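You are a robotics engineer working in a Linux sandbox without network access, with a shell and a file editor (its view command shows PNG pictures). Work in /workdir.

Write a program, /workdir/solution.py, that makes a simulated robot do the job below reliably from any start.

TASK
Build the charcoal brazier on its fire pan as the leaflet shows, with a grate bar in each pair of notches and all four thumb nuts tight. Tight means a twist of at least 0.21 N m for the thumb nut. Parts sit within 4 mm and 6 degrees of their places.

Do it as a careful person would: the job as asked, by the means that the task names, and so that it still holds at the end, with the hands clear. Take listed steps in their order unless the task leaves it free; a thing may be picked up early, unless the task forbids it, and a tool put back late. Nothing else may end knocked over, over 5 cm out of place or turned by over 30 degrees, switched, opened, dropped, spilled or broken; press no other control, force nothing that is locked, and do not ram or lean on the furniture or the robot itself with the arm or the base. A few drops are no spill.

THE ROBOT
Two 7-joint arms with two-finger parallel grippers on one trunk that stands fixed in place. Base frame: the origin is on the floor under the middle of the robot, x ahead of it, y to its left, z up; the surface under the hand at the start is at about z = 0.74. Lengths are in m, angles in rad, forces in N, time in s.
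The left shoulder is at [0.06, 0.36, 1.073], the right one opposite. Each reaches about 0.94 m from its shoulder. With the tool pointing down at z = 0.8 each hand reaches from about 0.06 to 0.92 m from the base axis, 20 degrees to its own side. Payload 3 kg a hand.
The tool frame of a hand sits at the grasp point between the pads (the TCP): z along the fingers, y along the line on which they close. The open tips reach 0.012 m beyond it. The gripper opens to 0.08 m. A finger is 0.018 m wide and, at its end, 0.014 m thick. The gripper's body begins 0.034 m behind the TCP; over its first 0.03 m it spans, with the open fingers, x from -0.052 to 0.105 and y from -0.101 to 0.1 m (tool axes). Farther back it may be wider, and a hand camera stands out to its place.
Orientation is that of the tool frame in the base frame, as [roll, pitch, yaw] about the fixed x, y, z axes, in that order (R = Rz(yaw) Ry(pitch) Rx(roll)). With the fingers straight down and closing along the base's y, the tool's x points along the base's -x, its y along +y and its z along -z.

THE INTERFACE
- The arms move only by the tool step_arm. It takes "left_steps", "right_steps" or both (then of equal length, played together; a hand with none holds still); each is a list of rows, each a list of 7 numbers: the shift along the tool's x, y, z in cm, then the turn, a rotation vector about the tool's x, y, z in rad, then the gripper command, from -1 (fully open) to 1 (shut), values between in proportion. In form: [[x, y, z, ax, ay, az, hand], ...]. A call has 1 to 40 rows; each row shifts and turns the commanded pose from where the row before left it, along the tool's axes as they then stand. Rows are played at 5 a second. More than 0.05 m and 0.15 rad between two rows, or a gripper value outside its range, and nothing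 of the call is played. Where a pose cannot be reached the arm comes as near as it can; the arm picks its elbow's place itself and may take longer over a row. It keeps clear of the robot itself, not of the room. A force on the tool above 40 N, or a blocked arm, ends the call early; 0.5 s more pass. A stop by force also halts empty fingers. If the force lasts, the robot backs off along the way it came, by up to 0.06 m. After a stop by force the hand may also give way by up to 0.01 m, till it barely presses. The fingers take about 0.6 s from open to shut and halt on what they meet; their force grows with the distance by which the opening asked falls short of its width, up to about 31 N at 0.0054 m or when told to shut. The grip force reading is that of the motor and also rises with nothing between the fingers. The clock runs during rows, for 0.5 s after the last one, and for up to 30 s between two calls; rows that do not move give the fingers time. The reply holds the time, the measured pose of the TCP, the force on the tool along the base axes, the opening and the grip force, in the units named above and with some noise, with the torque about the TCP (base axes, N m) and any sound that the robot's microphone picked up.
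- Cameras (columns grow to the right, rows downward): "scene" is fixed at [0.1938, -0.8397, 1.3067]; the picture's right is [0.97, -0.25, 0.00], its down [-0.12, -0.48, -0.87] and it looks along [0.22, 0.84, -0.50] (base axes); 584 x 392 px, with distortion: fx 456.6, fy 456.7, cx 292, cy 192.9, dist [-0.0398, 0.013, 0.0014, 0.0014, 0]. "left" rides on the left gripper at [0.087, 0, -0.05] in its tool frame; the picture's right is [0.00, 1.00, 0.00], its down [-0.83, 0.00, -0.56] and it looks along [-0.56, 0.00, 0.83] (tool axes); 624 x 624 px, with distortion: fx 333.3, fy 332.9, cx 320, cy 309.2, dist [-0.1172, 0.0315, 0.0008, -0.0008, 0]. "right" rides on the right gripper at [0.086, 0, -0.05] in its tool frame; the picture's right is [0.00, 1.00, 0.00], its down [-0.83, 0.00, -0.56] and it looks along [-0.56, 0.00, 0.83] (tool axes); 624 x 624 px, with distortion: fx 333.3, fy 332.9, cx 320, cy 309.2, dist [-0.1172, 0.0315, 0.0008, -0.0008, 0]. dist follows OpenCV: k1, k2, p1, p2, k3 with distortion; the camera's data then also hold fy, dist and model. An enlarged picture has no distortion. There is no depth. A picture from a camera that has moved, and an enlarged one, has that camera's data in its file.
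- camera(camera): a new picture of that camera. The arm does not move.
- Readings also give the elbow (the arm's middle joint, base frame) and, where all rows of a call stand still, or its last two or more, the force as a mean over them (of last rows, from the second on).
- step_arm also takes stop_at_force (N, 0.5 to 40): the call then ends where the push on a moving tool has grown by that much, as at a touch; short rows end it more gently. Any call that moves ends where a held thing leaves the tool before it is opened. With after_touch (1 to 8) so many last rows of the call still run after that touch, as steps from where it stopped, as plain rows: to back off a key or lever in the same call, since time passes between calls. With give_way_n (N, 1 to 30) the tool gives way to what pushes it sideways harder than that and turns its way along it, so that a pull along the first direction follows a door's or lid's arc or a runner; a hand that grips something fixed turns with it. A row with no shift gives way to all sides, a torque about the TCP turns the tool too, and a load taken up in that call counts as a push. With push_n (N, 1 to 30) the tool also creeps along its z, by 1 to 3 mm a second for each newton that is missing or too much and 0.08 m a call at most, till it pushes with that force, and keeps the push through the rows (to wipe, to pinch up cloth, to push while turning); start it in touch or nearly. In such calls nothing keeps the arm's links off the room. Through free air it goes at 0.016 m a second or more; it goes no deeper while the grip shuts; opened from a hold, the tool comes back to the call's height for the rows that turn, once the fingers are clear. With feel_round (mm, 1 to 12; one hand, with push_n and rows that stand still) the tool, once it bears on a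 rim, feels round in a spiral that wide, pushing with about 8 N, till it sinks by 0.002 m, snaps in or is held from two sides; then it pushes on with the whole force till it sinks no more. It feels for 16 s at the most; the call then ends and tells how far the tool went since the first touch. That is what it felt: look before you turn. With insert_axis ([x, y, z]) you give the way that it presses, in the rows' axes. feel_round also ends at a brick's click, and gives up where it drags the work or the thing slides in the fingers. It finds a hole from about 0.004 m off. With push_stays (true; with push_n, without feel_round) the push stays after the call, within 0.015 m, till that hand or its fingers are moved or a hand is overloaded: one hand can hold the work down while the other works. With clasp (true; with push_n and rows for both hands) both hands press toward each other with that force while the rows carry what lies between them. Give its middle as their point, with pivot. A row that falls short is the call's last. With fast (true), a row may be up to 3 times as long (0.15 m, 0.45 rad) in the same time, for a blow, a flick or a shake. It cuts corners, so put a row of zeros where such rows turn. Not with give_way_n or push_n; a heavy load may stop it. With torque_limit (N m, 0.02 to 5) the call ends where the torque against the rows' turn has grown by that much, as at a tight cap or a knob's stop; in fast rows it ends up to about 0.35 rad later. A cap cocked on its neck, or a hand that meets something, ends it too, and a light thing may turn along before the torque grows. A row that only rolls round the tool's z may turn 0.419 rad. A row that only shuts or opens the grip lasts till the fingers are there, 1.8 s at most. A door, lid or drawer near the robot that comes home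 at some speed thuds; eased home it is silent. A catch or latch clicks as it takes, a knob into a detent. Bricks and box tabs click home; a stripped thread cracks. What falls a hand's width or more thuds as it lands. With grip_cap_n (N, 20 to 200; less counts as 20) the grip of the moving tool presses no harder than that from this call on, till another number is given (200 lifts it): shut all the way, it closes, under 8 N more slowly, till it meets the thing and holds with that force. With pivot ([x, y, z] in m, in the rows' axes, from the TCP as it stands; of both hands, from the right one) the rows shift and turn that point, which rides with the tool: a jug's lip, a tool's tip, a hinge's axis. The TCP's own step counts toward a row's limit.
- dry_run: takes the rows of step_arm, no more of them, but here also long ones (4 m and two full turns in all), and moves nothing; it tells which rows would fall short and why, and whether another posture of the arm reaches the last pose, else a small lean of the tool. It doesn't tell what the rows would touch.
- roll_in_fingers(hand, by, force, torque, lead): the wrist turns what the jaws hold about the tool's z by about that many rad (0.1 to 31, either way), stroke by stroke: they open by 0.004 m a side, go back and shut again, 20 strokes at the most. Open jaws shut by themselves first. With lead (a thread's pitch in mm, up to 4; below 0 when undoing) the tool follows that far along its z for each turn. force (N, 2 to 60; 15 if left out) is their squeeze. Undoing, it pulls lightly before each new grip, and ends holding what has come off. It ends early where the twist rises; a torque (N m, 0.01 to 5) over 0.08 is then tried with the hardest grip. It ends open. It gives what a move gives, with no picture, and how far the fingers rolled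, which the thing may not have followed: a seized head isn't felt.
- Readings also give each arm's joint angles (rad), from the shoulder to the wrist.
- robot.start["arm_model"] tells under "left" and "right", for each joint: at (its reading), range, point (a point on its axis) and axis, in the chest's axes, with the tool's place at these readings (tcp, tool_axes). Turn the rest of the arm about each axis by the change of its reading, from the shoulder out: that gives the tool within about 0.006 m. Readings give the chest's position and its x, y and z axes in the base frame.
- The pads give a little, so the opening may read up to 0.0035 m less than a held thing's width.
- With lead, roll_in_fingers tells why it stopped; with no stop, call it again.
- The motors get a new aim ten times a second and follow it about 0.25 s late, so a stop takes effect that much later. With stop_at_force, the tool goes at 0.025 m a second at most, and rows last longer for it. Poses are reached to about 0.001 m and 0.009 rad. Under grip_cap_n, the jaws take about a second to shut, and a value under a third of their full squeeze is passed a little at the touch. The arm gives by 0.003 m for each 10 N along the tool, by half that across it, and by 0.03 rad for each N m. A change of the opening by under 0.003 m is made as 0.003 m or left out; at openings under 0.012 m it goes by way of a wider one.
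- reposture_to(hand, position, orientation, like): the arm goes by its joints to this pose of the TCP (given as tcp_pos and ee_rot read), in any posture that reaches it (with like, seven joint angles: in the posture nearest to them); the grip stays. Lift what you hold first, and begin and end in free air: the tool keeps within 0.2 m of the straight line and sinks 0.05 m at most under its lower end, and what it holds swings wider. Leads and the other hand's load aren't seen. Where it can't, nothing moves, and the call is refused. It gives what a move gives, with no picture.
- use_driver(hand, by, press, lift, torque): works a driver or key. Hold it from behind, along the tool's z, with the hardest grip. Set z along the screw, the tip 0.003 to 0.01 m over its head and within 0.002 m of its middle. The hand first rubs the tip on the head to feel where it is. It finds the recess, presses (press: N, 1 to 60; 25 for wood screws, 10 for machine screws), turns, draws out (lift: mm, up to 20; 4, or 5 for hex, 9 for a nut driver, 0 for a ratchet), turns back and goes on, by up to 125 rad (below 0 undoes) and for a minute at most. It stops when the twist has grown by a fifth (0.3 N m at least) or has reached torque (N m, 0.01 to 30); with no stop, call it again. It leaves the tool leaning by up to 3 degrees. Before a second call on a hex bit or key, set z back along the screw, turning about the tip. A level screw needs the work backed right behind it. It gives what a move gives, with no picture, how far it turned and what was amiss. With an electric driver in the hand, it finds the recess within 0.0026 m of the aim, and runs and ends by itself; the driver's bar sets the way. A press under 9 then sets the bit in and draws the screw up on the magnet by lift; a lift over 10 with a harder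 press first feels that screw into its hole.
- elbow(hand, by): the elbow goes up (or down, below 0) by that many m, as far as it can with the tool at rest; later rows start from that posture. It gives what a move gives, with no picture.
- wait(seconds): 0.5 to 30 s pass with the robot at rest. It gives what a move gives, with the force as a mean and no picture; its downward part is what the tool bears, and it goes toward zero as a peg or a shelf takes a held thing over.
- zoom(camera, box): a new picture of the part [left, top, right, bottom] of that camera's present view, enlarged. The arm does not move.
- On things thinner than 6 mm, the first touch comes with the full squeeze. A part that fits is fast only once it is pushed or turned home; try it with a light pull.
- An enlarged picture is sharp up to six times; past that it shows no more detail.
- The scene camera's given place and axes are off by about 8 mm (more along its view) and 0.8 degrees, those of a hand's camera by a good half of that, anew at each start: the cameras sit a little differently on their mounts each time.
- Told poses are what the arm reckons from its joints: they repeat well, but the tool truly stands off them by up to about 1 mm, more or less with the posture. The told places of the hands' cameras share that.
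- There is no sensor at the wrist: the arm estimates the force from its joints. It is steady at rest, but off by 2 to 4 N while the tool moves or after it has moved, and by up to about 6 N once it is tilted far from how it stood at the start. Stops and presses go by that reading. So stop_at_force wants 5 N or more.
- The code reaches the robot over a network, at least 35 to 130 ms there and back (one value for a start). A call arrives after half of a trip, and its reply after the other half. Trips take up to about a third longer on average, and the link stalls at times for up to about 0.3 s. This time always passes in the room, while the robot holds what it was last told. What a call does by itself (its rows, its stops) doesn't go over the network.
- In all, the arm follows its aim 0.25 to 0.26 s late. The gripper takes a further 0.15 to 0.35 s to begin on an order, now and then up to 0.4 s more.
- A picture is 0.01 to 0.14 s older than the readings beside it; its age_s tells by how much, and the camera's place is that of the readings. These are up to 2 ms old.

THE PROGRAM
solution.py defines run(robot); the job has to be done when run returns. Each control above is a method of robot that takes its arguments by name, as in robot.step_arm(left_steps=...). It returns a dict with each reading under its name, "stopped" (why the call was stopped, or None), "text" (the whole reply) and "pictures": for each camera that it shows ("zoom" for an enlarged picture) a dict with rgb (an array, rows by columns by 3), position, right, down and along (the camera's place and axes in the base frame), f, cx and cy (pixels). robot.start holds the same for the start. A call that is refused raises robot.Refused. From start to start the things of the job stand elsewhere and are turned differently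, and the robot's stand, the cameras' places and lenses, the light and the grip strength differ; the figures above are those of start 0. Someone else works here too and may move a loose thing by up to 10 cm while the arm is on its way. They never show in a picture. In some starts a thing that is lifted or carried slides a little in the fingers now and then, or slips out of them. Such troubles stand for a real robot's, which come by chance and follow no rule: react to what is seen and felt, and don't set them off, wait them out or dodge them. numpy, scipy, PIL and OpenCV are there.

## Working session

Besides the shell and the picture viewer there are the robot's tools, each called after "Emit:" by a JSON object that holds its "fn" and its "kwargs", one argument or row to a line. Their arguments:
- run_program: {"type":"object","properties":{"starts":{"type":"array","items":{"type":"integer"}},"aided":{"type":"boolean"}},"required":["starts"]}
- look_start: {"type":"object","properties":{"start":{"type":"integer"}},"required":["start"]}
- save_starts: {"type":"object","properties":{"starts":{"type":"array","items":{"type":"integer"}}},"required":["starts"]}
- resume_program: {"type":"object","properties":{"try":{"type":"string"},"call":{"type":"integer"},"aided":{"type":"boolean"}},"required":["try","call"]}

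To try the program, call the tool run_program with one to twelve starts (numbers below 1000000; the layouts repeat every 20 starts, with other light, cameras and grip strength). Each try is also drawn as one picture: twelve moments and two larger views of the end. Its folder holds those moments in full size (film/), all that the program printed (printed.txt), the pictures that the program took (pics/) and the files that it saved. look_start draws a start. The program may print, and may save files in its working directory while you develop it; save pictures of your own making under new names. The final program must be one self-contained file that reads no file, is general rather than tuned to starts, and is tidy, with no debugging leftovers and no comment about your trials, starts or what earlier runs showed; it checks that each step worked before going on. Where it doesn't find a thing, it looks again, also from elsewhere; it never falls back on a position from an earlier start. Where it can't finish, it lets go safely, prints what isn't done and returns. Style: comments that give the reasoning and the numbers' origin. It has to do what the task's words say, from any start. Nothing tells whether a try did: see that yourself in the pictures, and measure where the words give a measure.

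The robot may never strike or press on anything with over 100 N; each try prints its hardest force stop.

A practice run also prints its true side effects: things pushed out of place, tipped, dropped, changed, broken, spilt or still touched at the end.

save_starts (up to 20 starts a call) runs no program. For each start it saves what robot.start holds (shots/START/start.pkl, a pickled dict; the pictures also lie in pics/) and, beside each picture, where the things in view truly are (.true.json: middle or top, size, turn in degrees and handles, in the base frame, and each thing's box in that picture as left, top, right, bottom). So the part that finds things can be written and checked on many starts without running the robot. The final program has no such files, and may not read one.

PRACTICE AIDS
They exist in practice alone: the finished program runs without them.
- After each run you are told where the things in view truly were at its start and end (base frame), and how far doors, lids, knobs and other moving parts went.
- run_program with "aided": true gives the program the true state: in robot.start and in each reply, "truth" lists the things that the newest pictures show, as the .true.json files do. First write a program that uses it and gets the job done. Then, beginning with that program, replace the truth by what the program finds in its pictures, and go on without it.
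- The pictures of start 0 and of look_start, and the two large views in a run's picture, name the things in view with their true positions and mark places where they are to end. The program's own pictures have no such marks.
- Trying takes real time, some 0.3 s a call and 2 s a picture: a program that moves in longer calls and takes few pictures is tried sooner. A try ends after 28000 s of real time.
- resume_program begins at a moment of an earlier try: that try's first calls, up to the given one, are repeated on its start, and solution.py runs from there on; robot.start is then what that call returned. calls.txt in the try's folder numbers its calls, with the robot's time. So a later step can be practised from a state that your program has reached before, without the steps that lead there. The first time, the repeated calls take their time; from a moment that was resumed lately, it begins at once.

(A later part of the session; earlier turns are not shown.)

```bash
cd /workdir && cat src/a_base.py src/c_arm.py
```

```text
"""Build the charcoal brazier on its fire pan, in the order of the leaflet.

The hand cameras are first calibrated on the pan's four studs. Each part is then found by
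matching its edges, gripped where the hand has room, measured in the fingers, lowered into
its place under a force limit, and looked at again before the next one is fetched.

Lengths are in m, angles in rad. A pose is a 4 x 4 matrix. A part's frame lies in its middle,
x along it and z up. The hand's frame is the tool's, turned over so that z points to the wrist.
"""
import copy
import itertools

import cv2
import numpy as np
from scipy.optimize import least_squares
from scipy.spatial.transform import Rotation

MM = 0.001
TABLE_Z = 0.74


class Trouble(Exception):
    """A step did not work out; the text says how."""


# ---------------------------------------------------------------- geometry

def pose(x=0.0, y=0.0, z=0.0, yaw=0.0, tilt=0.0, lean=0.0):
    """Turned by yaw about z, then by tilt about the new y, then by lean about the new x."""
    T = np.eye(4)
    T[:3, :3] = Rotation.from_euler("ZYX", [yaw, tilt, lean]).as_matrix()
    T[:3, 3] = x, y, z
    return T


def angles(T):
    return Rotation.from_matrix(T[:3, :3]).as_euler("ZYX")


def yaw_of(T):
    return np.arctan2(T[1, 0], T[0, 0])


def wrap(angle, period=2 * np.pi):
    return (angle + period / 2) % period - period / 2


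def inv(T):
    return np.linalg.inv(T)


def apply(T, points):
    return np.asarray(points) @ T[:3, :3].T + T[:3, 3]


def shift(T, offset):
    """The pose moved along the base axes."""
    return pose(*offset) @ T


def nudge(step):
    """The pose (or stack of poses) for [shift, rotation vector]."""
    step = np.asarray(step, float)
    T = np.zeros(step.shape[:-1] + (4, 4))
    T[..., :3, :3] = Rotation.from_rotvec(step[..., 3:]).as_matrix()
    T[..., :3, 3], T[..., 3, 3] = step[..., :3], 1
    return T


def apart(A, B):
    """Distance and angle between two poses."""
    return np.linalg.norm(A[:3, 3] - B[:3, 3]), Rotation.from_matrix(A[:3, :3].T @ B[:3, :3]).magnitude()


def box(x, y, z):
    """Lower and upper corner, from ranges in mm; one number stands for plus and minus it."""
    return np.array([(-r, r) if np.isscalar(r) else sorted(r) for r in (x, y, z)], float).T * MM


def box_distance(points, bounds):
    """Signed distance of points from a box."""
    out = np.maximum(bounds[0] - points, points - bounds[1])
    return np.linalg.norm(np.maximum(out, 0), axis=-1) + np.minimum(out.max(axis=-1), 0)


def box_hides(points, eye, bounds):
    """Which points the box hides from the eye. It is shrunk so as to spare its own surface."""
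    ray = eye - points
    ray = np.where(np.abs(ray) < 1e-9, 1e-9, ray)
    a, b = (bounds[0] + 0.2 * MM - points) / ray, (bounds[1] - 0.2 * MM - points) / ray
    return np.maximum(np.minimum(a, b).max(axis=-1), 0) < np.minimum(np.maximum(a, b).min(axis=-1), 1)


def box_skin(bounds, gap=6 * MM):
    """Points all over the surface of a box."""
    axes = [np.linspace(lo, hi, int((hi - lo) / gap) + 2) for lo, hi in bounds.T]
    grid = np.stack(np.meshgrid(*axes), -1).reshape(-1, 3)
    return grid[box_distance(grid, bounds) > -1e-9]


# ---------------------------------------------------------------- the parts' shapes

def line(corners, gap, closed=True):
    """Samples [point, tangent] along a polyline given in mm."""
    corners = np.array(corners, float)
    rows = []
    for a, b in zip(corners, np.roll(corners, -1, 0) if closed else corners[1:]):
        length = np.linalg.norm(b - a)
        count = max(1, round(length / gap))
        rows += [np.r_[(a + (b - a) * (i + 0.5) / count) * MM, (b - a) / length] for i in range(count)]
    return np.array(rows)


def ring(radius, z, count, x=0.0):
    """Samples [point, tangent] round a level circle given in mm."""
    t = np.linspace(0, 2 * np.pi, count, endpoint=False)
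    return np.c_[(x + radius * np.cos(t)) * MM, radius * np.sin(t) * MM, np.full(count, z * MM),
                 -np.sin(t), np.cos(t), np.zeros(count)]


def oblong(x0, x1, y, z, gap):
    return line([(x0, -y, z), (x1, -y, z), (x1, y, z), (x0, y, z)], gap)


def box_edges(x0, x1, y, z, gap):
    uprights = [line([(u, v, -z), (u, v, z)], gap, False) for u in (x0, x1) for v in (-y, y)]
    return np.vstack([oblong(x0, x1, y, z, gap), oblong(x0, x1, y, -z, gap)] + uprights)


class Shape:
    """What is known of a kind of thing: its sharp edges, its bulk as boxes, and the turn about
    z after which it looks the same. A round thing has a drum (radius and height of its foot,
    then of its top, in mm), whose outline depends on where it is seen from. The tint (log of red
    and of blue over green) is given where edges alone could be taken for a shadow's. seen is the
    score that a close look has to reach. A long part has the edges of its end at -x listed apart.
    For a part that lies another way up, kind is its upright shape."""

    def __init__(self, name, edges, boxes, period, drum=None, tint=None, seen=0.45, end=None):
        self.name, self.edges, self.boxes = name, np.vstack(edges), boxes
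        self.period, self.drum, self.tint, self.seen = period, drum, tint, seen
        self.kind, self.end = self, end and np.vstack(end)
        self.half = np.abs(boxes).max(axis=(0, 1))
        self.skin = np.vstack([box_skin(b) for b in boxes])
        if drum:
            self.skin = self.skin[np.hypot(*self.skin[:, :2].T) < 1.15 * drum[0] * MM]

    def with_edges(self, edges):
        other = copy.copy(self)
        other.edges = edges
        return other

    def seen_from(self, eye):
        """The edge samples that the thing does not itself hide from an eye in its own frame."""
        if self.drum:
            radius, bottom, top_radius, top = self.drum
            side = np.array([-eye[1], eye[0]]) / np.hypot(*eye[:2])
            foot = ring(radius, bottom, 32)
            flanks = [line([(*u * radius, bottom), (*u * top_radius, top)], 2.5, False) for u in (side, -side)]
            return np.vstack([self.edges, foot[foot[:, :2] @ eye[:2] > (radius * MM) ** 2]] + flanks)
        hidden = np.any([box_hides(self.edges[:, :3], eye, b) for b in self.boxes], axis=0)
        return self.edges[~hidden]


def moved(edges, T):
    return np.c_[apply(T, edges[:, :3]), edges[:, 3:] @ T[:3, :3].T]


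def post_shape():
    """26 mm square, 90 mm tall, bore 9 mm. Each face has a groove 6 mm deep and 3.7 mm wide,
    which flares to 7 mm at both ends."""
    face = [line([(13, -13, 45), (13, -3.5, 45), (7, -3.5, 45), (7, 3.5, 45), (13, 3.5, 45), (13, 13, 45)], 2, False),
            line([(13, -13, 45), (13, -13, -45), (13, -1.85, -45), (13, -1.85, 41)], 6, False),
            line([(13, 13, -45), (13, 1.85, -45), (13, 1.85, 41)], 6, False)]
    faces = [moved(np.vstack(face), pose(yaw=i * np.pi / 2)) for i in range(4)]
    return Shape("post", faces + [ring(4.5, 45, 16)], [box(13, 13, 45)], np.pi / 2)


def plate_shape(name, half, notches=(), vents=()):
    """2.5 mm sheet, 86 mm tall, corners cut by 3 mm. Notches are 11 mm wide and 10.5 mm deep and
    flare by 2 mm; vents are 8 mm wide."""
    top = [(-half, 40), (3 - half, 43)]
    for x in notches:
        top += [(x - 7.5, 43), (x - 5.5, 40), (x - 5.5, 32.5), (x + 5.5, 32.5), (x + 5.5, 40), (x + 7.5, 43)]
    top += [(half - 3, 43), (half, 40)]
    outline = top + [(half, -40), (half - 3, -43), (3 - half, -43), (-half, -40)]
    edges = [line([(x, y, z) for x, z in outline], 4) for y in (-1.25, 1.25)]
    edges += [line([(x, -1.25, z), (x, 1.25, z)], 0.8, False) for x, z in top]
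    edges += [line([(x + u, y, -17), (x + u, y, 17)], 11, False) for x in vents for u in (-4, 4) for y in (-1.25, 1.25)]
    ends = [3 - half] + [x + u for x in notches for u in (-7.5, 7.5)] + [half - 3]
    teeth = [box(span, 1.25, (32, 43)) for span in zip(ends[::2], ends[1::2])]
    end = [line([(8 - half, y, 43), (3 - half, y, 43), (-half, y, 40)], 0.7, False) for y in (-1.25, 1.25)]
    end += [line([(-half, -1.25, 40), (-half, 1.25, 40)], 0.2, False)]
    # Crosswise samples beyond the end count against any place where the long edges go on.
    end += [line([(-half - x, y - 0.1, 40), (-half - x, y + 0.1, 40)], 1, False) for x in range(2, 7) for y in (-1.25, 1.25)]
    return Shape(name, edges, [box(half, 1.25, (-43, 32.5))] + teeth, np.pi, seen=0.27, end=end)


# All sizes were measured in pictures of the parts, rectified with a calibrated camera.
NOTCHES = (-60, -20, 20, 60)
POST = post_shape()
WIND = plate_shape("vented wind plate", 107, vents=range(-72, 73, 24))
SIDE = plate_shape("notched side plate", 87, notches=NOTCHES)
BAR = Shape("grate bar", [box_edges(-118, 118, 5, 5, 6), box_edges(-124, -118, 8, 8, 3), box_edges(118, 124, 8, 8, 3)],
            [box(118, 5, 5), box((-124, -118), 8, 8), box((118, 124), 8, 8)], np.pi, tint=(0, 0),
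            end=[oblong(-124, -118, 8, 8, 1)])
RAIL = Shape("top rail", [box_edges(-108, 108, 13, 4, 5), ring(4.7, 4, 16, -95), ring(4.7, 4, 16, 95)],
             [box(108, 13, 4)], np.pi, tint=(-0.5, -0.27), end=[ring(4.7, 4, 40, -95)])
# A nut's knurled head is a cone, which hides the collar that it stands on.
NUT = Shape("thumb nut", [ring(12.9, 7, 40), ring(4.3, 7, 24)], [box(14, 14, 7)], 0, drum=(13.8, -2.3, 12.9, 7))
UPTURNED = Shape("upturned nut", [ring(13, 3.2, 40), ring(8, 7, 28), ring(5.2, 7, 16)], NUT.boxes, 0, drum=(12.9, -7, 13, 3.2))
# A stud's frame lies in its tip: a flat of 6 mm, chamfered to 8 mm, then the bright thread.
STUD = Shape("stud", [ring(3, 0, 40), ring(4, -1, 16)], [box(4, 4, (-114, 0))], 0, drum=(4, -14, 4, -1))
# The pan's frame lies on the table under its middle, y along its longer side.
PAN = Shape("fire pan", [oblong(-114, 114, 134, 31, 6)], [box(114, 134, (0, 24))]
            + [box((s * 110, s * 114), 134, (0, 31)) for s in (-1, 1)]
            + [box(114, (s * 130, s * 134), (0, 31)) for s in (-1, 1)], np.pi)
STUD_XY = np.array([(-95, -115), (-95, 115), (95, -115), (95, 115)]) * MM
STUD_TOP = 138 * MM
PAN_FLOOR = 24 * MM
# The rack's frame lies on the table too; its four slots are 4 mm wide, 45 mm apart and end 8 mm above it.
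SLOTS = [(shape, pose(0, y * MM, 51 * MM)) for shape, y in ((SIDE, -67.5), (SIDE, -22.5), (WIND, 22.5), (WIND, 67.5))]
RACK = Shape("rack", [oblong(-70, 70, 85.5, 22, 6)] + [moved(oblong(-70, 70, 2, 22, 6), pose(0, T[1, 3])) for _, T in SLOTS],
             [box(70, 85.5, (0, 22))], np.pi)
# The leaflet is an A3 card that stands on its long edge, 55 degrees steep.
LEAFLET = Shape("leaflet", [oblong(-148.5, 148.5, 210, 0, 12)], [box(148.5, 210, (-2, 0))], 2 * np.pi)
LEAFLET_STANCE = pose(tilt=np.radians(-55)) @ pose(0.1485)


def group(name, members, period):
    """One shape made of several, each given with its pose."""
    boxes = [np.sort(apply(T, bounds), axis=0) for shape, T in members for bounds in shape.boxes]
    return Shape(name, [moved(shape.edges, T) for shape, T in members], boxes, period)


TOPPLED = pose(tilt=np.pi / 2)
FALLEN = group("fallen post", [(POST, TOPPLED)], np.pi)
FALLEN.kind, UPTURNED.kind = POST, NUT


class Thing:
    """A shape at a pose in the base frame."""

    def __init__(self, shape, T):
        self.shape, self.T = shape, T

    @property
    def at(self):
        return self.T[:3, 3]

    def hides(self, points, eye):
        back = inv(self.T)
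        points, eye = apply(back, points), apply(back, eye)
        return np.any([box_hides(points, eye, b) for b in self.shape.boxes], axis=0)

    def distance(self, points):
        points = apply(inv(self.T), points)
        return np.min([box_distance(points, b) for b in self.shape.boxes], axis=0)

    def touches(self, other, margin):
        return self.distance(apply(other.T, other.shape.skin)).min() < margin


# The places of the parts in the pan's frame, in the leaflet's order. A bar lies 10.5 mm deep in its
# notches, a rail on the 90 mm posts, a nut on the 8 mm rail.
PLACES = [Thing(shape, pose(x, y, PAN_FLOOR + z * MM, yaw)) for shape, spots, z, yaw in (
    (POST, STUD_XY[[3, 1, 2, 0]], 45, 0),
    (WIND, [(95 * MM, 0), (-95 * MM, 0)], 43, np.pi / 2),
    (SIDE, [(0, 115 * MM), (0, -115 * MM)], 43, 0),
    (BAR, [(x * MM, 0) for x in NOTCHES[::-1]], 80.5, np.pi / 2),
    (RAIL, [(0, -115 * MM), (0, 115 * MM)], 94, 0),
    (NUT, STUD_XY[[1, 3, 2, 0]], 105, 0)) for x, y in spots]


def turns(shape):
    """The turns about z after which a part looks the same; for a round one, a choice of them."""
    return [pose(yaw=yaw) for yaw in np.arange(0, 2 * np.pi - 1e-6, shape.period or np.pi / 8)]


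def studs_of(pan):
    return [Thing(STUD, pan.T @ pose(x, y, STUD_TOP)) for x, y in STUD_XY]


def hand_boxes(opening):
    """The hand in its own frame, after the robot's description: the fingers (which thicken
    toward their roots), the body, a box on its back, the camera and the wrist."""
    inner = opening / MM / 2
    fingers = [box(width, (s * inner, s * (inner + thick)), z) for s in (-1, 1)
               for width, thick, z in ((9, 14, (-12, 8)), (10, 21, (8, 20)), (11, 27, (20, 34)))]
    return fingers + [box(31, 102, (34, 135)), box((31, 52), 20, (34, 75)), box((-106, -31), 16, (39, 105)),
                      box(52, 52, (85, 260))]


# ---------------------------------------------------------------- moving

OVER = np.diag([-1.0, 1.0, -1.0])  # from the tool's axes to the hand's and back
OPEN = 0.08
LOW = TABLE_Z + 0.15  # nothing but the leaflet stands taller than this
CRUISE = 1.1  # at this height the hand and what it holds pass over everything, the leaflet included
CAMERA = pose(-0.087, 0, 0.05)  # the camera's place on the hand


class Arm:
    """One arm. Its poses are the hand's true ones, as far as the calibration tells them."""

    def __init__(self, robot, side):
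        self.robot, self.side = robot, side
        self.sign = 1 if side == "left" else -1
        self.model = robot.start["arm_model"][side]
        self.chest = np.array(robot.start["chest position"])
        self.shoulder = self.chest + self.model["point"][0]
        self.home = pose(0.5, self.sign * 0.25, CRUISE)
        self.errors = np.zeros(14)
        self.held = None  # the thing in the fingers, with its pose in the hand's frame
        self.gripped = 0.0  # the opening when it was taken
        self.read(robot.start)
        self.asked = min(self.opening, OPEN)

    def read(self, reply):
        self.told = np.eye(4)
        self.told[:3, :3] = Rotation.from_euler("xyz", reply[self.side + "_ee_rot"]).as_matrix() @ OVER
        self.told[:3, 3] = reply[self.side + "_tcp_pos"]
        self.joints = np.array(reply[self.side + "_joint angles"])
        self.opening = reply[self.side + "_width"]
        self.force = np.array(reply[self.side + "_contact_force"])
        self.torque = np.array(reply[self.side + "_ft_torque"])
        return reply

    def joint_axes(self):
        """For each joint, the [shift, turn] in the base frame that one radian of it gives the hand;
        last, that of the whole arm standing higher."""
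        T, twists = pose(*self.chest), []
        for axis, point, turn in zip(self.model["axis"], self.model["point"], self.joints - self.model["at"]):
            direction = T[:3, :3] @ axis
            twists.append(np.r_[np.cross(apply(T, point), direction), direction])
            T = T @ pose(*point) @ nudge(np.r_[0, 0, 0, np.array(axis) * turn]) @ inv(pose(*point))
        return np.array(twists + [[0, 0, 1, 0, 0, 0]])

    @property
    def T(self):
        return nudge(self.errors[6:] @ self.joint_axes()) @ self.told

    def levelled(self, T):
        """The pose to ask for so that the fingers truly stand at T's height. The joints tell that to 1 mm;
        the calibration is worse at it, since it cannot tell a low hand from a low camera."""
        return shift(T, [0, 0, self.T[2, 3] - self.told[2, 3]])

    def wrist_roll(self, T):
        """The last joint's angle from the middle of its range, roughly, for a hand that points down."""
        bearing = np.arctan2(*(T[:3, 3] - self.shoulder)[1::-1])
        return wrap(self.sign * (yaw_of(T) - bearing) - np.mean(self.model["range"][6]))

    def radius(self, T):
        """How far out from the shoulder the wrist stands, which is 0.21 m behind the grasp point."""
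        return np.linalg.norm((apply(T, [0, 0, 0.21]) - self.shoulder)[:2])

    def crowds(self, T):
        """Whether the wrist could brush the other arm's shoulder, which the dry run does not always tell.
        Their housings stand out by some 0.11 m each."""
        return np.linalg.norm(apply(T, [0, 0, 0.21])[:2] - self.shoulder[:2] * [1, -1]) < 0.24

    def wrist_room(self, T, points):
        """The room of the wrist's housing, which stands out 0.15 m toward the elbow and 0.13 m to a side.
        It clears the brazier by itself while the hand points straight down."""
        toward = apply(inv(T), self.shoulder)
        return room([box((-50, 150), 130, (150, 270))], T @ pose(yaw=np.arctan2(toward[1], toward[0])), points)

    def strain(self, T):
        """0 for the most comfortable pose, 1 at the ends of the wrist's roll and of the arm's reach."""
        return np.linalg.norm([self.wrist_roll(T) / 2.7, (self.radius(T) - 0.535) / 0.28, 2 * self.crowds(T)], 4)

    def between(self, A, B, stride, swing=0.14):
        """Poses from A to B, A left out. The yaw goes the way round that the wrist allows."""
        turn = angles(B) - angles(A)
        ends = np.array([self.wrist_roll(A), self.wrist_roll(B)])
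        # Near the ends of its range only the joint itself tells at which of them the wrist now stands.
        now = self.joints[6] - np.mean(self.model["range"][6])
        unturned = np.abs(wrap(np.array([yaw_of(A), yaw_of(B)]) - yaw_of(self.told))) < 0.05
        rolled = self.sign * np.diff(np.where(unturned, now + wrap(ends - now), ends))[0]
        turn[0] = rolled + wrap(turn[0] - rolled)
        count = int(max(np.linalg.norm(B[:3, 3] - A[:3, 3]) / stride, np.abs(turn).sum() / swing)) + 1
        return [pose(*(A[:3, 3] + (B[:3, 3] - A[:3, 3]) * k), *(angles(A) + turn * k))
                for k in np.arange(1, count + 1) / count]

    def rows(self, targets, stride, swing=0.14, start=None):
        poses = [self.T if start is None else start]
        for target in targets:
            poses += self.between(poses[-1], target, stride, swing)
        steps = [inv(A) @ B for A, B in zip(poses, poses[1:])]
        return [[*(OVER @ S[:3, 3] * 100), *(OVER @ Rotation.from_matrix(S[:3, :3]).as_rotvec()), self.command()]
                for S in steps]

    def command(self):
        return 1 - 2 * self.asked / OPEN

    def play(self, rows, exact=True, **options):
        """Play rows; returns why they were stopped, or None. Unless exact, they may fall short."""
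        for first in range(0, len(rows), 40):
            chunk = [[float(value) for value in row] for row in rows[first:first + 40]]
            reply = self.read(self.robot.step_arm(**{self.side + "_steps": chunk}, **options))
            if self.held and self.opening < self.gripped / 2:
                name, self.held = self.held.shape.name, None
                raise Trouble(f"the {name} slipped out of the fingers")
            if reply["stopped"]:
                return reply["stopped"].split(";")[0]
            if exact and "out of reach" in reply["text"]:
                raise Trouble(f"the {self.side} arm could not reach where it was sent")
        return None

    def still(self, count):
        return [[0, 0, 0, 0, 0, 0, self.command()]] * count

    def move(self, *targets, stride=0.04, start=None, **options):
        # The row at rest lets the arm catch up, so that a picture taken next fits the readings.
        stopped = self.play(self.rows(targets, stride, start=start) + self.still(1), **options)
        if stopped:
            raise Trouble(f"the {self.side} arm was stopped: {stopped}")

    def rise(self, by, stride=0.04):
        """Go straight up or, close to the arm's foot, as nearly so as it can."""
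        if by > 0:
            self.move(shift(self.T, [0, 0, by]), stride=stride, exact=False)

    def approach(self, target, heights):
        """Come down over a target in stages. The joints' friction leaves the hand some 0.5 mm off
        after each, now this way and now that, so only the mean of these errors is corrected.
        Returns the pose from which the next rows are to be reckoned."""
        start = self.T
        for count, height in enumerate(heights, 2):
            stage = shift(target, [0, 0, height])
            self.move(stage, stride=5 * MM, start=start, stop_at_force=10)
            error = inv(stage) @ self.T
            start = stage @ nudge(np.r_[error[:3, 3], Rotation.from_matrix(error[:3, :3]).as_rotvec()] / (count - 1))
        return start

    def reaches(self, *targets):
        if any(self.crowds(T) for A, B in zip(targets, targets[1:] + targets[-1:]) for T in self.between(A, B, 0.03)):
            return False
        rows = [[float(value) for value in row] for row in self.rows(targets, 0.3, 0.8)]
        try:
            return "every row is in reach" in self.robot.dry_run(**{self.side + "_steps": rows})["text"]
        except self.robot.Refused:  # the way is too long to be tried
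            return False

    def swing(self, T, joints):
        """Rise above everything and go on by the joints to a pose, in the posture nearest to the given one."""
        self.rise(CRUISE - 0.01 - self.T[2, 3])
        turned = Rotation.from_matrix(T[:3, :3] @ OVER).as_euler("xyz").tolist()
        reply = self.read(self.robot.reposture_to(hand=self.side, position=T[:3, 3].tolist(), orientation=turned, like=joints))
        if reply["stopped"]:
            raise Trouble(f"the {self.side} arm was stopped as it swung round")

    def unwind(self):
        """Go home, with the elbow on top and the rolling joints near the middle of their ranges."""
        self.swing(self.home, [0.25, 0, 0, 2.1, 0, 1.0, 0.25])

    def park(self):
        """Turn the arm outward from the upper arm on, so that shoulder and elbow are out of the other arm's way."""
        self.swing(pose(0.37, self.sign * 0.78, CRUISE, self.sign * 0.95), [0, -0.16, -0.89, 2.11, -0.14, 1.14, 0.12])

    def grip(self, opening):
        self.asked = opening
        return self.play(self.still(3))

    def roll(self, by, torque):
        """Turn a nut down its thread, stroke by stroke, till it takes that torque; ends open."""
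        reply = self.read(self.robot.roll_in_fingers(hand=self.side, by=float(by), force=30, torque=torque, lead=PITCH / MM))
        self.asked = self.opening
        return reply

    def look(self):
        return View(self.robot.camera(camera=self.side)["pictures"][self.side], self)

    def zoom(self, view, points, margin):
        """An enlarged picture of some points and a margin round them, from a view just taken."""
        points = np.reshape(points, (-1, 3))
        size = view.rgb.shape[0]
        uv = view.project(points).clip(0, size)
        # Past six times there is no more detail.
        half = np.clip(np.ptp(uv, axis=0).max() / 2 + margin * view.scale(points).max(), size / 12, size / 2)
        middle = ((uv.min(0) + uv.max(0)) / 2).clip(half, size - half)
        frame = [int(value) for value in (*(middle - half), *(middle + half))]
        return View(self.robot.zoom(camera=self.side, box=frame)["pictures"]["zoom"], self)


def viewpoint(target, distance, yaw=0.0, tilt=0.0, lean=0.0, up=0.2):
    """The hand's pose that has the target at a distance before the camera, a little above the
    picture's middle, where the fingers do not hide it. The camera looks 0.6 rad off the tool's z."""
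    turned = pose(0, 0, 0, yaw, tilt, lean)
    sight = turned[:3, :3] @ [np.sin(0.6 - up), 0, -np.cos(0.6 - up)]
    return shift(turned, np.asarray(target) - distance * sight) @ inv(CAMERA)


def calibrate(arm, pan, sightings):
    """Solve for the errors of the arm's camera and joints, and for the pan's place, such that
    the stud tips fall on the pixels where they were seen. Returns each sighting's misfit."""
    spread = np.r_[np.full(3, 6 * MM), np.full(3, 0.01), np.full(7, 0.002), MM, 0.05, 0.05, 0.2]
    start = pan.T

    def misfit(x):
        x = x * spread
        pan.T = pose(*(start[:2, 3] + x[14:16]), TABLE_Z, yaw_of(start) + x[16])
        tips = [stud.at for stud in studs_of(pan)]
        rows = []
        for view, index, pixel in sightings:
            view.correct(x[:14])
            rows.append((view.project(tips[index]) - pixel) / view.scale(tips[index]))
        return np.array(rows)

    def cost(x):
        # A sighting is good to about 0.15 mm; one that is far off is a false match and counts little.
        rows = misfit(x) / (0.15 * MM)
        size = np.linalg.norm(rows, axis=1, keepdims=True) + 1e-9
        return np.r_[(rows / size * np.sqrt(2 * soft ** 2 * (np.hypot(1, size / soft) - 1))).ravel(), x]

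    x = np.r_[arm.errors, 0, 0, 0] / spread
    for soft in (10, 1):
        x = least_squares(cost, x, max_nfev=25).x
    arm.errors = (x * spread)[:14]
    return np.linalg.norm(misfit(x), axis=1)


def place_pan(pan, sightings):
    """The pan's pose from sightings of its studs, and how many of them agree with it. The height
    is given some play, since the told place of the camera is off by up to 1 mm."""
    def posed(x, rise=0.0):
        return pose(*(pan.at[:2] + x[:2]), TABLE_Z + rise, yaw_of(pan.T) + x[2] / 0.15)

    def misfit(x):
        tips = [stud.at for stud in studs_of(Thing(PAN, posed(x, x[3])))]
        rows = [(view.project(tips[i]) - pixel) / view.scale(tips[i]) for view, i, pixel in sightings]
        return np.r_[np.ravel(rows), 0.2 * x[3]]

    result = least_squares(misfit, np.zeros(4), loss="soft_l1", f_scale=0.2 * MM, x_scale=MM)
    return posed(result.x), np.sum(np.linalg.norm(result.fun[:-1].reshape(-1, 2), axis=1) < 0.7 * MM)
```

```bash
cd /workdir && cat src/b_vision.py src/d_find.py src/e_bench.py
```

```text
# ---------------------------------------------------------------- seeing

def edge_field(rgb, blur):
    """The direction of the edges in a picture as (cos, sin) of the doubled angle. Taken from
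    the logarithm of the colours and saturating at a step of some 10 %, it is nearly the same
    in sun and shade, and it averages to zero over grain."""
    image = np.log(cv2.GaussianBlur(rgb.astype(np.float32), (0, 0), blur) + 20)
    gx, gy = cv2.Sobel(image, -1, 1, 0) / 8, cv2.Sobel(image, -1, 0, 1) / 8
    xx, yy, xy = (gx * gx).sum(2), (gy * gy).sum(2), (gx * gy).sum(2)
    return np.dstack([xx - yy, 2 * xy]) / (xx + yy + (0.04 / max(blur, 1)) ** 2)[..., None]


def doubled(tangents):
    """What edge_field shows on an edge that runs along these directions of the picture."""
    u, v = tangents[..., 0], tangents[..., 1]
    return np.stack([v * v - u * u, -2 * u * v], -1) / (u * u + v * v + 1e-12)[..., None]


def sample(image, uv):
    uv = np.clip(uv, -9, 9999).astype(np.float32)
    return cv2.remap(image, uv[..., 0], uv[..., 1], cv2.INTER_LINEAR, borderMode=cv2.BORDER_REPLICATE)


class View:
    """A picture of a hand's camera, with where the camera truly was."""

    def __init__(self, picture, arm):
        self.rgb, self.arm = picture["rgb"], arm
        self.f = np.array([picture["f"], picture.get("fy", picture["f"])])
        self.centre = np.array([picture["cx"], picture["cy"]])
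        self.dist = picture.get("dist")
        self.told = np.eye(4)
        axes = np.array([picture[key] for key in ("right", "down", "along")]).T
        self.told[:3, :3], self.told[:3, 3] = Rotation.from_matrix(axes).as_matrix(), picture["position"]
        self.told_hand, self.joint_axes, self.opening = arm.told, arm.joint_axes(), arm.opening
        self.fields = {}
        self.correct(arm.errors)

    def correct(self, errors):
        """Apply a calibration: six errors of the camera's mount, then those of the arm."""
        arm_error = nudge(errors[6:] @ self.joint_axes)
        self.T, self.hand = arm_error @ self.told @ nudge(errors[:6]), arm_error @ self.told_hand
        self.eye = self.T[:3, 3]

    def project(self, points):
        local = (points - self.eye) @ self.T[:3, :3]
        depth = np.maximum(local[..., 2], 1e-3)
        x, y = np.clip(local[..., 0] / depth, -2, 2), np.clip(local[..., 1] / depth, -2, 2)
        if self.dist is not None:
            k1, k2, p1, p2, k3 = self.dist
            r2 = x * x + y * y
            k = 1 + r2 * (k1 + r2 * (k2 + r2 * k3))
            x, y = (x * k + 2 * p1 * x * y + p2 * (r2 + 2 * x * x),
                    y * k + p1 * (r2 + 2 * y * y) + 2 * p2 * x * y)
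        return np.stack([x, y], -1) * self.f + self.centre

    def scale(self, points):
        """Pixels to the metre at these points."""
        return self.f[0] / np.maximum((points - self.eye) @ self.T[:3, 2], 1e-3)

    def shows(self, points, screens=()):
        """Which points lie in the picture, hidden neither by the hand nor by the screens."""
        uv = self.project(points)
        seen = np.all((uv > 4) & (uv < np.array(self.rgb.shape[1::-1]) - 5), axis=-1)
        back = inv(self.hand)
        local, eye = apply(back, points), apply(back, self.eye)
        for bounds in hand_boxes(self.opening)[:7]:
            seen &= ~box_hides(local, eye, bounds + [[-MM], [MM]])
        for thing in screens:
            seen &= ~thing.hides(points, self.eye)
        return seen

    def field(self, blur):
        blur = 2 ** (round(2 * np.log2(max(blur, 0.7))) / 2)
        if blur not in self.fields:
            self.fields[blur] = edge_field(self.rgb, blur)
        return self.fields[blur]

    def edges_of(self, shape, T, screens=()):
        """The edge samples of a thing that this picture should show, in the thing's frame."""
        edges = shape.seen_from(apply(inv(T), self.eye))
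        return edges[self.shows(apply(T, edges[:, :3]), screens)]

    def trace(self, edges, poses):
        """Where edge samples fall in the picture, and their directions there, for a stack of poses."""
        R, p = np.swapaxes(poses[..., :3, :3], -1, -2), poses[..., None, :3, 3]
        points = edges[:, :3] @ R + p
        uv = self.project(points)
        return uv, self.project(points + edges[:, 3:] @ R * 1e-4) - uv

    def agreement(self, edges, poses, blur):
        """For each pose and sample: 1 where the picture has an edge that way, about 0 by chance."""
        uv, along = self.trace(edges, poses)
        field = self.field(blur * np.median(self.scale(apply(poses[0], edges[:, :3]))))
        return (sample(field, uv) * doubled(along)).sum(-1)

    def nearest_edges(self, edges, T, reach):
        """For each sample the strongest edge within reach across it: its pixel, normal and weight."""
        uv, along = self.trace(edges, T)
        normal = along[:, ::-1] * [1, -1] / (np.linalg.norm(along, axis=1)[:, None] + 1e-12)
        span = np.maximum(reach * self.scale(apply(T, edges[:, :3])), 1.5)
        steps = np.linspace(-1.2, 1.2, 25)
        image = np.log(cv2.GaussianBlur(self.rgb.astype(np.float32), (0, 0), max(0.7, np.median(span) / 8)) + 20)
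        profile = sample(image, uv[:, None] + normal[:, None] * (span[:, None] * steps)[..., None])
        slope = np.linalg.norm(profile[:, 2:] - profile[:, :-2], axis=2)
        best = (np.sqrt(slope) * np.exp(-0.5 * steps[1:-1] ** 2)).argmax(1).clip(2, 20)
        around = best[:, None] + np.arange(-2, 3)
        peak = np.take_along_axis(slope, around, 1) ** 2 + 1e-12
        offset = (peak * steps[1:-1][around]).sum(1) / peak.sum(1) * span
        return uv + normal * offset[:, None], normal, np.minimum(np.sqrt(peak.sum(1)) / 0.08, 1)


def fit(views, shape, T, freedom, screens=(), about=None, step=MM):
    """Fit a thing's edges to pictures. freedom gives how far it may be off in each of x, y, z
    and the turns about them, in the frame about (its own, if none is given). A grid search
    with that step finds the place, least squares on the edges refines it. Returns the pose
    and how well its edges agree with the pictures, from about 0 to 1."""
    about = T if about is None else about
    inside, freedom = inv(about) @ T, np.array(freedom, float)
    free = np.flatnonzero(freedom)
    lever = np.linalg.norm(apply(inside, shape.edges[:, :3]), axis=1).mean()
    unit = np.r_[np.ones(3), np.full(3, 1 / lever)]

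    def posed(x):
        full = np.zeros(np.shape(x)[:-1] + (6,))
        full[..., free] = x * unit[free]
        return about @ nudge(full) @ inside

    def visible(at):
        pairs = [(view, view.edges_of(shape, at, screens)) for view in views]
        return [(view, edges) for view, edges in pairs if len(edges) >= 3]

    x, span = np.zeros(len(free)), freedom[free] / unit[free]
    while True:
        # Where the grid would be too large, a coarser one is searched first.
        coarse = max(step, (np.prod(2 * span + step) / 6000) ** (1 / len(free)))
        counts = np.ceil(span / coarse)
        grid = x + np.array(list(itertools.product(*[np.arange(-n, n + 1) for n in counts]))) * coarse
        pairs = visible(posed(x))
        if not pairs:
            return T, 0.0
        poses = posed(grid)
        thin = 1 + sum(len(edges) for _, edges in pairs) // 250
        x = grid[sum(view.agreement(edges[::thin], poses, coarse / 2).sum(1) for view, edges in pairs).argmax()]
        if coarse <= step:
            break
        span = np.minimum(span, 2 * coarse)

    for reach in (1.5 * step, step, 0.6 * step):
        at = posed(x)
        found = [(view, edges, *view.nearest_edges(edges, at, reach), view.scale(apply(at, edges[:, :3])))
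                 for view, edges in visible(at)]

        def misfit(trial, start=x, found=found):
            trial_pose = posed(trial)
            rows = [((view.project(apply(trial_pose, edges[:, :3])) - pixel) * normal).sum(1) * weight / scale
                    for view, edges, pixel, normal, weight, scale in found]
            return np.concatenate(rows + [0.2 * (trial - start)]) / reach

        x = least_squares(misfit, x, bounds=(x - 2 * reach, x + 2 * reach), loss="cauchy", f_scale=0.25,
                          x_scale=MM, max_nfev=12).x
    return posed(x), score(views, shape, posed(x), screens, step / 3)


def score(views, shape, T, screens=(), blur=MM / 3):
    """How well the pictures agree with a thing at that pose, from about 0 to 1."""
    pairs = [(view, view.edges_of(shape, T, screens)) for view in views]
    marks = [view.agreement(edges, T[None], blur)[0] for view, edges in pairs if len(edges) >= 3]
    return float(np.concatenate(marks).mean()) if marks else 0.0


class Plan:
    """Pictures rectified onto a level plane and merged. Edges that truly lie at that height
    fall together, all others fade."""

    def __init__(self, views, z, low, high, pixel):
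        self.low, self.pixel = np.array(low, float), pixel
        xs, ys = np.arange(low[0], high[0], pixel), np.arange(low[1], high[1], pixel)
        points = np.dstack(np.meshgrid(xs, ys) + (np.full((len(ys), len(xs)), z),))
        self.field, total = np.zeros(points.shape[:2] + (2,), np.float32), np.full(points.shape[:2], 1e-3, np.float32)
        for view in views:
            sparse = points[::4, ::4]
            rays = sparse - view.eye
            # Steep, near views show the most.
            weight = view.shows(sparse) * (rays[..., 2] / np.linalg.norm(rays, axis=2)) ** 4
            weight = cv2.resize(cv2.erode(weight.astype(np.float32), np.ones((3, 3))), points.shape[1::-1])
            blur = max(0.01, 0.4 * pixel * view.f[0] / (view.eye[2] - z) - 0.4)
            flat = sample(cv2.GaussianBlur(view.rgb, (0, 0), blur), view.project(points))
            self.field += edge_field(flat, 0.7) * weight[..., None]
            total += weight
        self.field /= total[..., None]

    def matches(self, edges, yaws, count, spacing):
        """The best places for a level outline, as (x, y, yaw), no two within spacing."""
        best, best_yaw = np.full(self.field.shape[:2], -1.0), np.zeros(self.field.shape[:2])
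        for yaw in yaws:
            R = pose(yaw=yaw)[:2, :2]
            spots = edges[:, :2] @ R.T / self.pixel
            middle = np.ceil(np.abs(spots).max(0)).astype(int) + 1
            corner, rest = np.floor(spots).astype(int) + middle, spots % 1
            kernel = np.zeros((*(2 * middle[::-1] + 1), 2), np.float32)
            for du, dv in itertools.product((0, 1), repeat=2):
                share = np.abs(1 - du - rest[:, 0]) * np.abs(1 - dv - rest[:, 1]) / len(edges)
                np.add.at(kernel, (corner[:, 1] + dv, corner[:, 0] + du), doubled(edges[:, 3:5] @ R.T) * share[:, None])
            match = sum(cv2.filter2D(self.field[..., i], -1, kernel[..., i], borderType=cv2.BORDER_CONSTANT) for i in (0, 1))
            best_yaw[match > best] = yaw
            best = np.maximum(best, match)
        places = []
        for _ in range(count):
            v, u = np.unravel_index(best.argmax(), best.shape)
            places.append((*(self.low + np.array([u, v]) * self.pixel), best_yaw[v, u]))
            spread = pose(yaw=best_yaw[v, u])[:2, :2] @ (np.array([[1, 1, -1, -1], [1, -1, -1, 1]]) * np.array(spacing)[:, None])
            cv2.fillConvexPoly(best, np.round(spread.T / self.pixel + [u, v]).astype(np.int32), -1.0)
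        return places


# ---------------------------------------------------------------- finding things

BENCH = (0.15, -0.68), (0.92, 0.75)  # the part of the table that the arms can work on
SEEN = 0.5  # true parts score 0.6 to 0.9, chance matches up to 0.4
FAINT = 0.35  # the same limit for large outlines, which chance matches far worse


def tint_error(views, thing):
    """How far the colour along a thing's middle line is from its kind's."""
    points = apply(thing.T, np.linspace(-0.8, 0.8, 30)[:, None] * [thing.shape.half[0], 0, 0])
    colours = [sample(view.rgb, view.project(points)[None])[0][view.shows(points)] for view in views]
    colours = np.log(np.vstack(colours) + 5.0)
    if len(colours) == 0:
        return 0.0
    return np.linalg.norm(np.median(colours[:, [0, 2]] - colours[:, [1]], axis=0) - thing.shape.tint)


def search(views, shape, stance, screens):
    """The likeliest places, with their scores, of a thing that rests as stance says (its pose
    at x = y = yaw = 0). Its top outline proposes places, a fit of all its edges judges them."""
    edges = moved(shape.edges, stance)
    level = edges[np.abs(edges[:, 5]) < 0.1]
    top = np.median(level[level[:, 2] > level[:, 2].max() - 3.5 * MM, 2])
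    outline = level[np.abs(level[:, 2] - top) < MM]
    half = np.abs(outline[:, :2]).max(axis=0)
    pixel = 1.5 * MM if half.max() < 0.06 else 2 * MM
    turn = 1.3 * pixel / half.max()
    yaws = np.arange(0, shape.period, turn) if shape.period else [0]
    found = []
    # There are four of a kind at the most; three times as many proposals allow for chance matches.
    for x, y, yaw in Plan(views, top, *BENCH, pixel).matches(outline, yaws, 13, np.maximum(half / 2, 4 * MM)):
        place = pose(x, y, 0, yaw)
        freedom = [max(2 * MM, half[0] / 15), 2 * MM, 0, 0, 0, turn if shape.period else 0]
        T, mark = fit(views, shape, place @ stance, freedom, screens, about=place, step=1.5 * MM)
        thing = Thing(shape, T)
        if shape.tint is not None:
            # Sun and sky shift a tint by up to 0.15; a shadow on the yellow table is 0.3 off grey.
            mark -= max(0, tint_error(views, thing) - 0.15)
        if not any(screen.touches(thing, -3 * MM) for screen in screens):
            found.append((mark, thing))
    kept = []
    for mark, thing in sorted(found, key=lambda pair: -pair[0]):
        if not any(thing.touches(other, 2 * MM) for _, other in kept):
            kept.append((mark, thing))
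    return kept


def fit_held(views, shape, T, slide):
    """Fit a part in the fingers, given its expected pose in the hand's frame. The fingers centre it
    across to within the calibration's 1.5 mm; along them it may have slid or pivoted by slide."""
    hand = views[0].hand
    T = hand @ T
    if shape.end is None:
        T, _ = fit(views, shape, T, [slide, 1.5 * MM, slide, 0, 0, 0], about=hand, step=0.6 * MM)
        if slide > 3 * MM:
            T, _ = fit(views, shape, T, [slide, 0, slide, 0, slide / 0.04, 0], about=hand, step=0.6 * MM)
        freedom = [MM / 4, MM / 4, MM / 4, 0.005, 0.005, 0.005 if shape.period else 0]
        T, mark = fit(views, shape, T, freedom, about=hand, step=0.5 * MM)
        return inv(hand) @ T, mark
    # The long edges of the top tell all but the place along them. The end under the camera tells
    # that, and is fitted by itself so as not to be outvoted.
    lengthwise = shape.edges[np.abs(shape.edges[:, 3]) > 0.999]
    ridge = shape.with_edges(lengthwise[np.isclose(lengthwise[:, 2], np.median(lengthwise[lengthwise[:, 2] > 0, 2]))])
    T, _ = fit(views, ridge, T, [0, 1.5 * MM, slide, 0, 0, 0.01], about=hand, step=0.4 * MM)
    T, side_mark = fit(views, ridge, T, [0, MM / 4, slide, 0, slide / 0.05, 0.003], about=hand, step=0.3 * MM)
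    T, end_mark = fit(views, shape.with_edges(shape.end), T, [slide + 2 * MM, 0, 0, 0, 0, 0], step=0.3 * MM)
    return inv(hand) @ T, min(side_mark, end_mark)


# A part rests on the table or, if it was dropped, maybe on the pan or the rack, on the walls and the grate, or on a rail.
LEVELS = np.array([0, 23, 108.5, 122]) * MM


def cloud(things):
    return np.vstack([np.zeros((0, 3))] + [apply(thing.T, thing.shape.skin) for thing in things])


def room(boxes, T, points):
    """The least distance between boxes at a pose and a cloud of points, up to 40 mm."""
    points = apply(inv(T), points)
    near = points[box_distance(points, np.array([np.min(boxes, axis=(0, 1)), np.max(boxes, axis=(0, 1))])) < 0.04]
    return min(box_distance(near, bounds).min(initial=0.04) for bounds in boxes)


class Bench:
    """What is known to stand where."""

    def __init__(self):
        self.pan = self.leaflet = self.rack = None
        self.loose = []
        self.built = []  # with their poses in the pan's frame
        self.slots = list(SLOTS)  # those whose plate is not built in yet
        self.ground = np.zeros((0, 2))  # two corners of the stretch of table on which things were seen to stand

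    def brazier(self, finished=False):
        parts = PLACES if finished else self.built
        return [self.pan] + studs_of(self.pan) + [Thing(part.shape, self.pan.T @ part.T) for part in parts]

    def fixtures(self, finished=False):
        return (self.brazier(finished) if self.pan else []) + list(filter(None, (self.leaflet, self.rack)))

    def things(self, but=None, finished=False):
        return self.fixtures(finished) + [thing for thing in self.loose if thing is not but]

    def obstacles(self, part):
        """What could be in the way of a hand at a part: all else that stands higher than its underside."""
        points = cloud(self.things(but=part))
        return points[points[:, 2] > part.at[2] - part.shape.half[2] + 2 * MM]

    def missing(self, kind):
        """How many parts of a kind are neither built in nor found."""
        return sum(place.shape is kind for place in PLACES) - sum(part.shape.kind is kind for part in self.built + self.loose)

    def bears(self, thing):
        """Whether the table is known to reach under the middle half of a thing, so that it cannot fall off."""
        points = apply(thing.T, thing.shape.skin / 2)[:, :2]
        return np.all((points > self.ground[0] - 0.01) & (points < self.ground[1] + 0.01))

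    def could_lie(self, thing):
        """Whether a thing that seems to lie above the table rests on something and is not a built part over again."""
        twins = [part for part in self.brazier() if part.shape is thing.shape.kind]
        return (any(thing.touches(support, 3 * MM) for support in self.fixtures())
                and all(apart(part.T, thing.T)[0] > 0.02 for part in twins))

    def note_built(self, part, origin):
        self.built.append(part)
        if part.shape in (WIND, SIDE):
            emptied = min(self.slots, key=lambda slot: apart(self.rack.T @ slot[1], origin)[0])
            self.slots = [slot for slot in self.slots if slot is not emptied]

    def find_plates(self, views):
        """The plates that are still in the rack. Full, it shows by their edges; emptier, only faintly and by its
        slots, so then it is sought near its last place, from which it can have been moved by 0.1 m."""
        screens, stack = self.brazier(), group("rack", [(RACK, np.eye(4))] + self.slots, 2 * np.pi)
        racks = [rack for shape in (stack, RACK) for _, rack in search(views, shape, pose(z=TABLE_Z), screens)[:2]]
        if self.rack:
            racks = [self.rack] + [rack for rack in racks if apart(rack.T, self.rack.T)[0] < 0.12]
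        T, mark = max((fit(views, stack, rack.T @ turn, [5 * MM, 5 * MM, 0, 0, 0, 0.05], screens, step=1.5 * MM)
                       for rack in racks for turn in turns(RACK)), key=lambda match: match[1], default=(None, 0))
        if mark < FAINT / (2 if self.rack else 1):
            return []
        self.rack = Thing(RACK, T)
        return [Thing(shape, T @ slot) for shape, slot in self.slots]

    def update(self, views):
        """Find everything but the pan in pictures of the whole table."""
        # The leaflet is read from the robot's side, so it stands somewhere behind the pan.
        foot = pose(self.pan.at[0] + 0.25, self.pan.at[1], TABLE_Z)
        T, mark = fit(views, LEAFLET, foot @ LEAFLET_STANCE, [0.12, 0.22, 0, 0, 0, 0.4], about=foot, step=3 * MM)
        if mark > FAINT:
            self.leaflet = Thing(LEAFLET, T)
        self.loose = self.find_plates(views) if self.slots else []
        for level, shape in itertools.product(LEVELS, (POST, FALLEN, RAIL, BAR, NUT, UPTURNED)):
            if self.missing(shape.kind):
                found = search(views, shape, pose(z=TABLE_Z + level + shape.half[2]), self.things())
                found = [thing for mark, thing in found if mark > SEEN and (level == 0 or self.could_lie(thing))]
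                self.loose += found[:self.missing(shape.kind)]
        points = np.vstack([self.ground, cloud(self.loose + [self.pan])[:, :2]])
        self.ground = np.array([points.min(axis=0), points.max(axis=0)])
```

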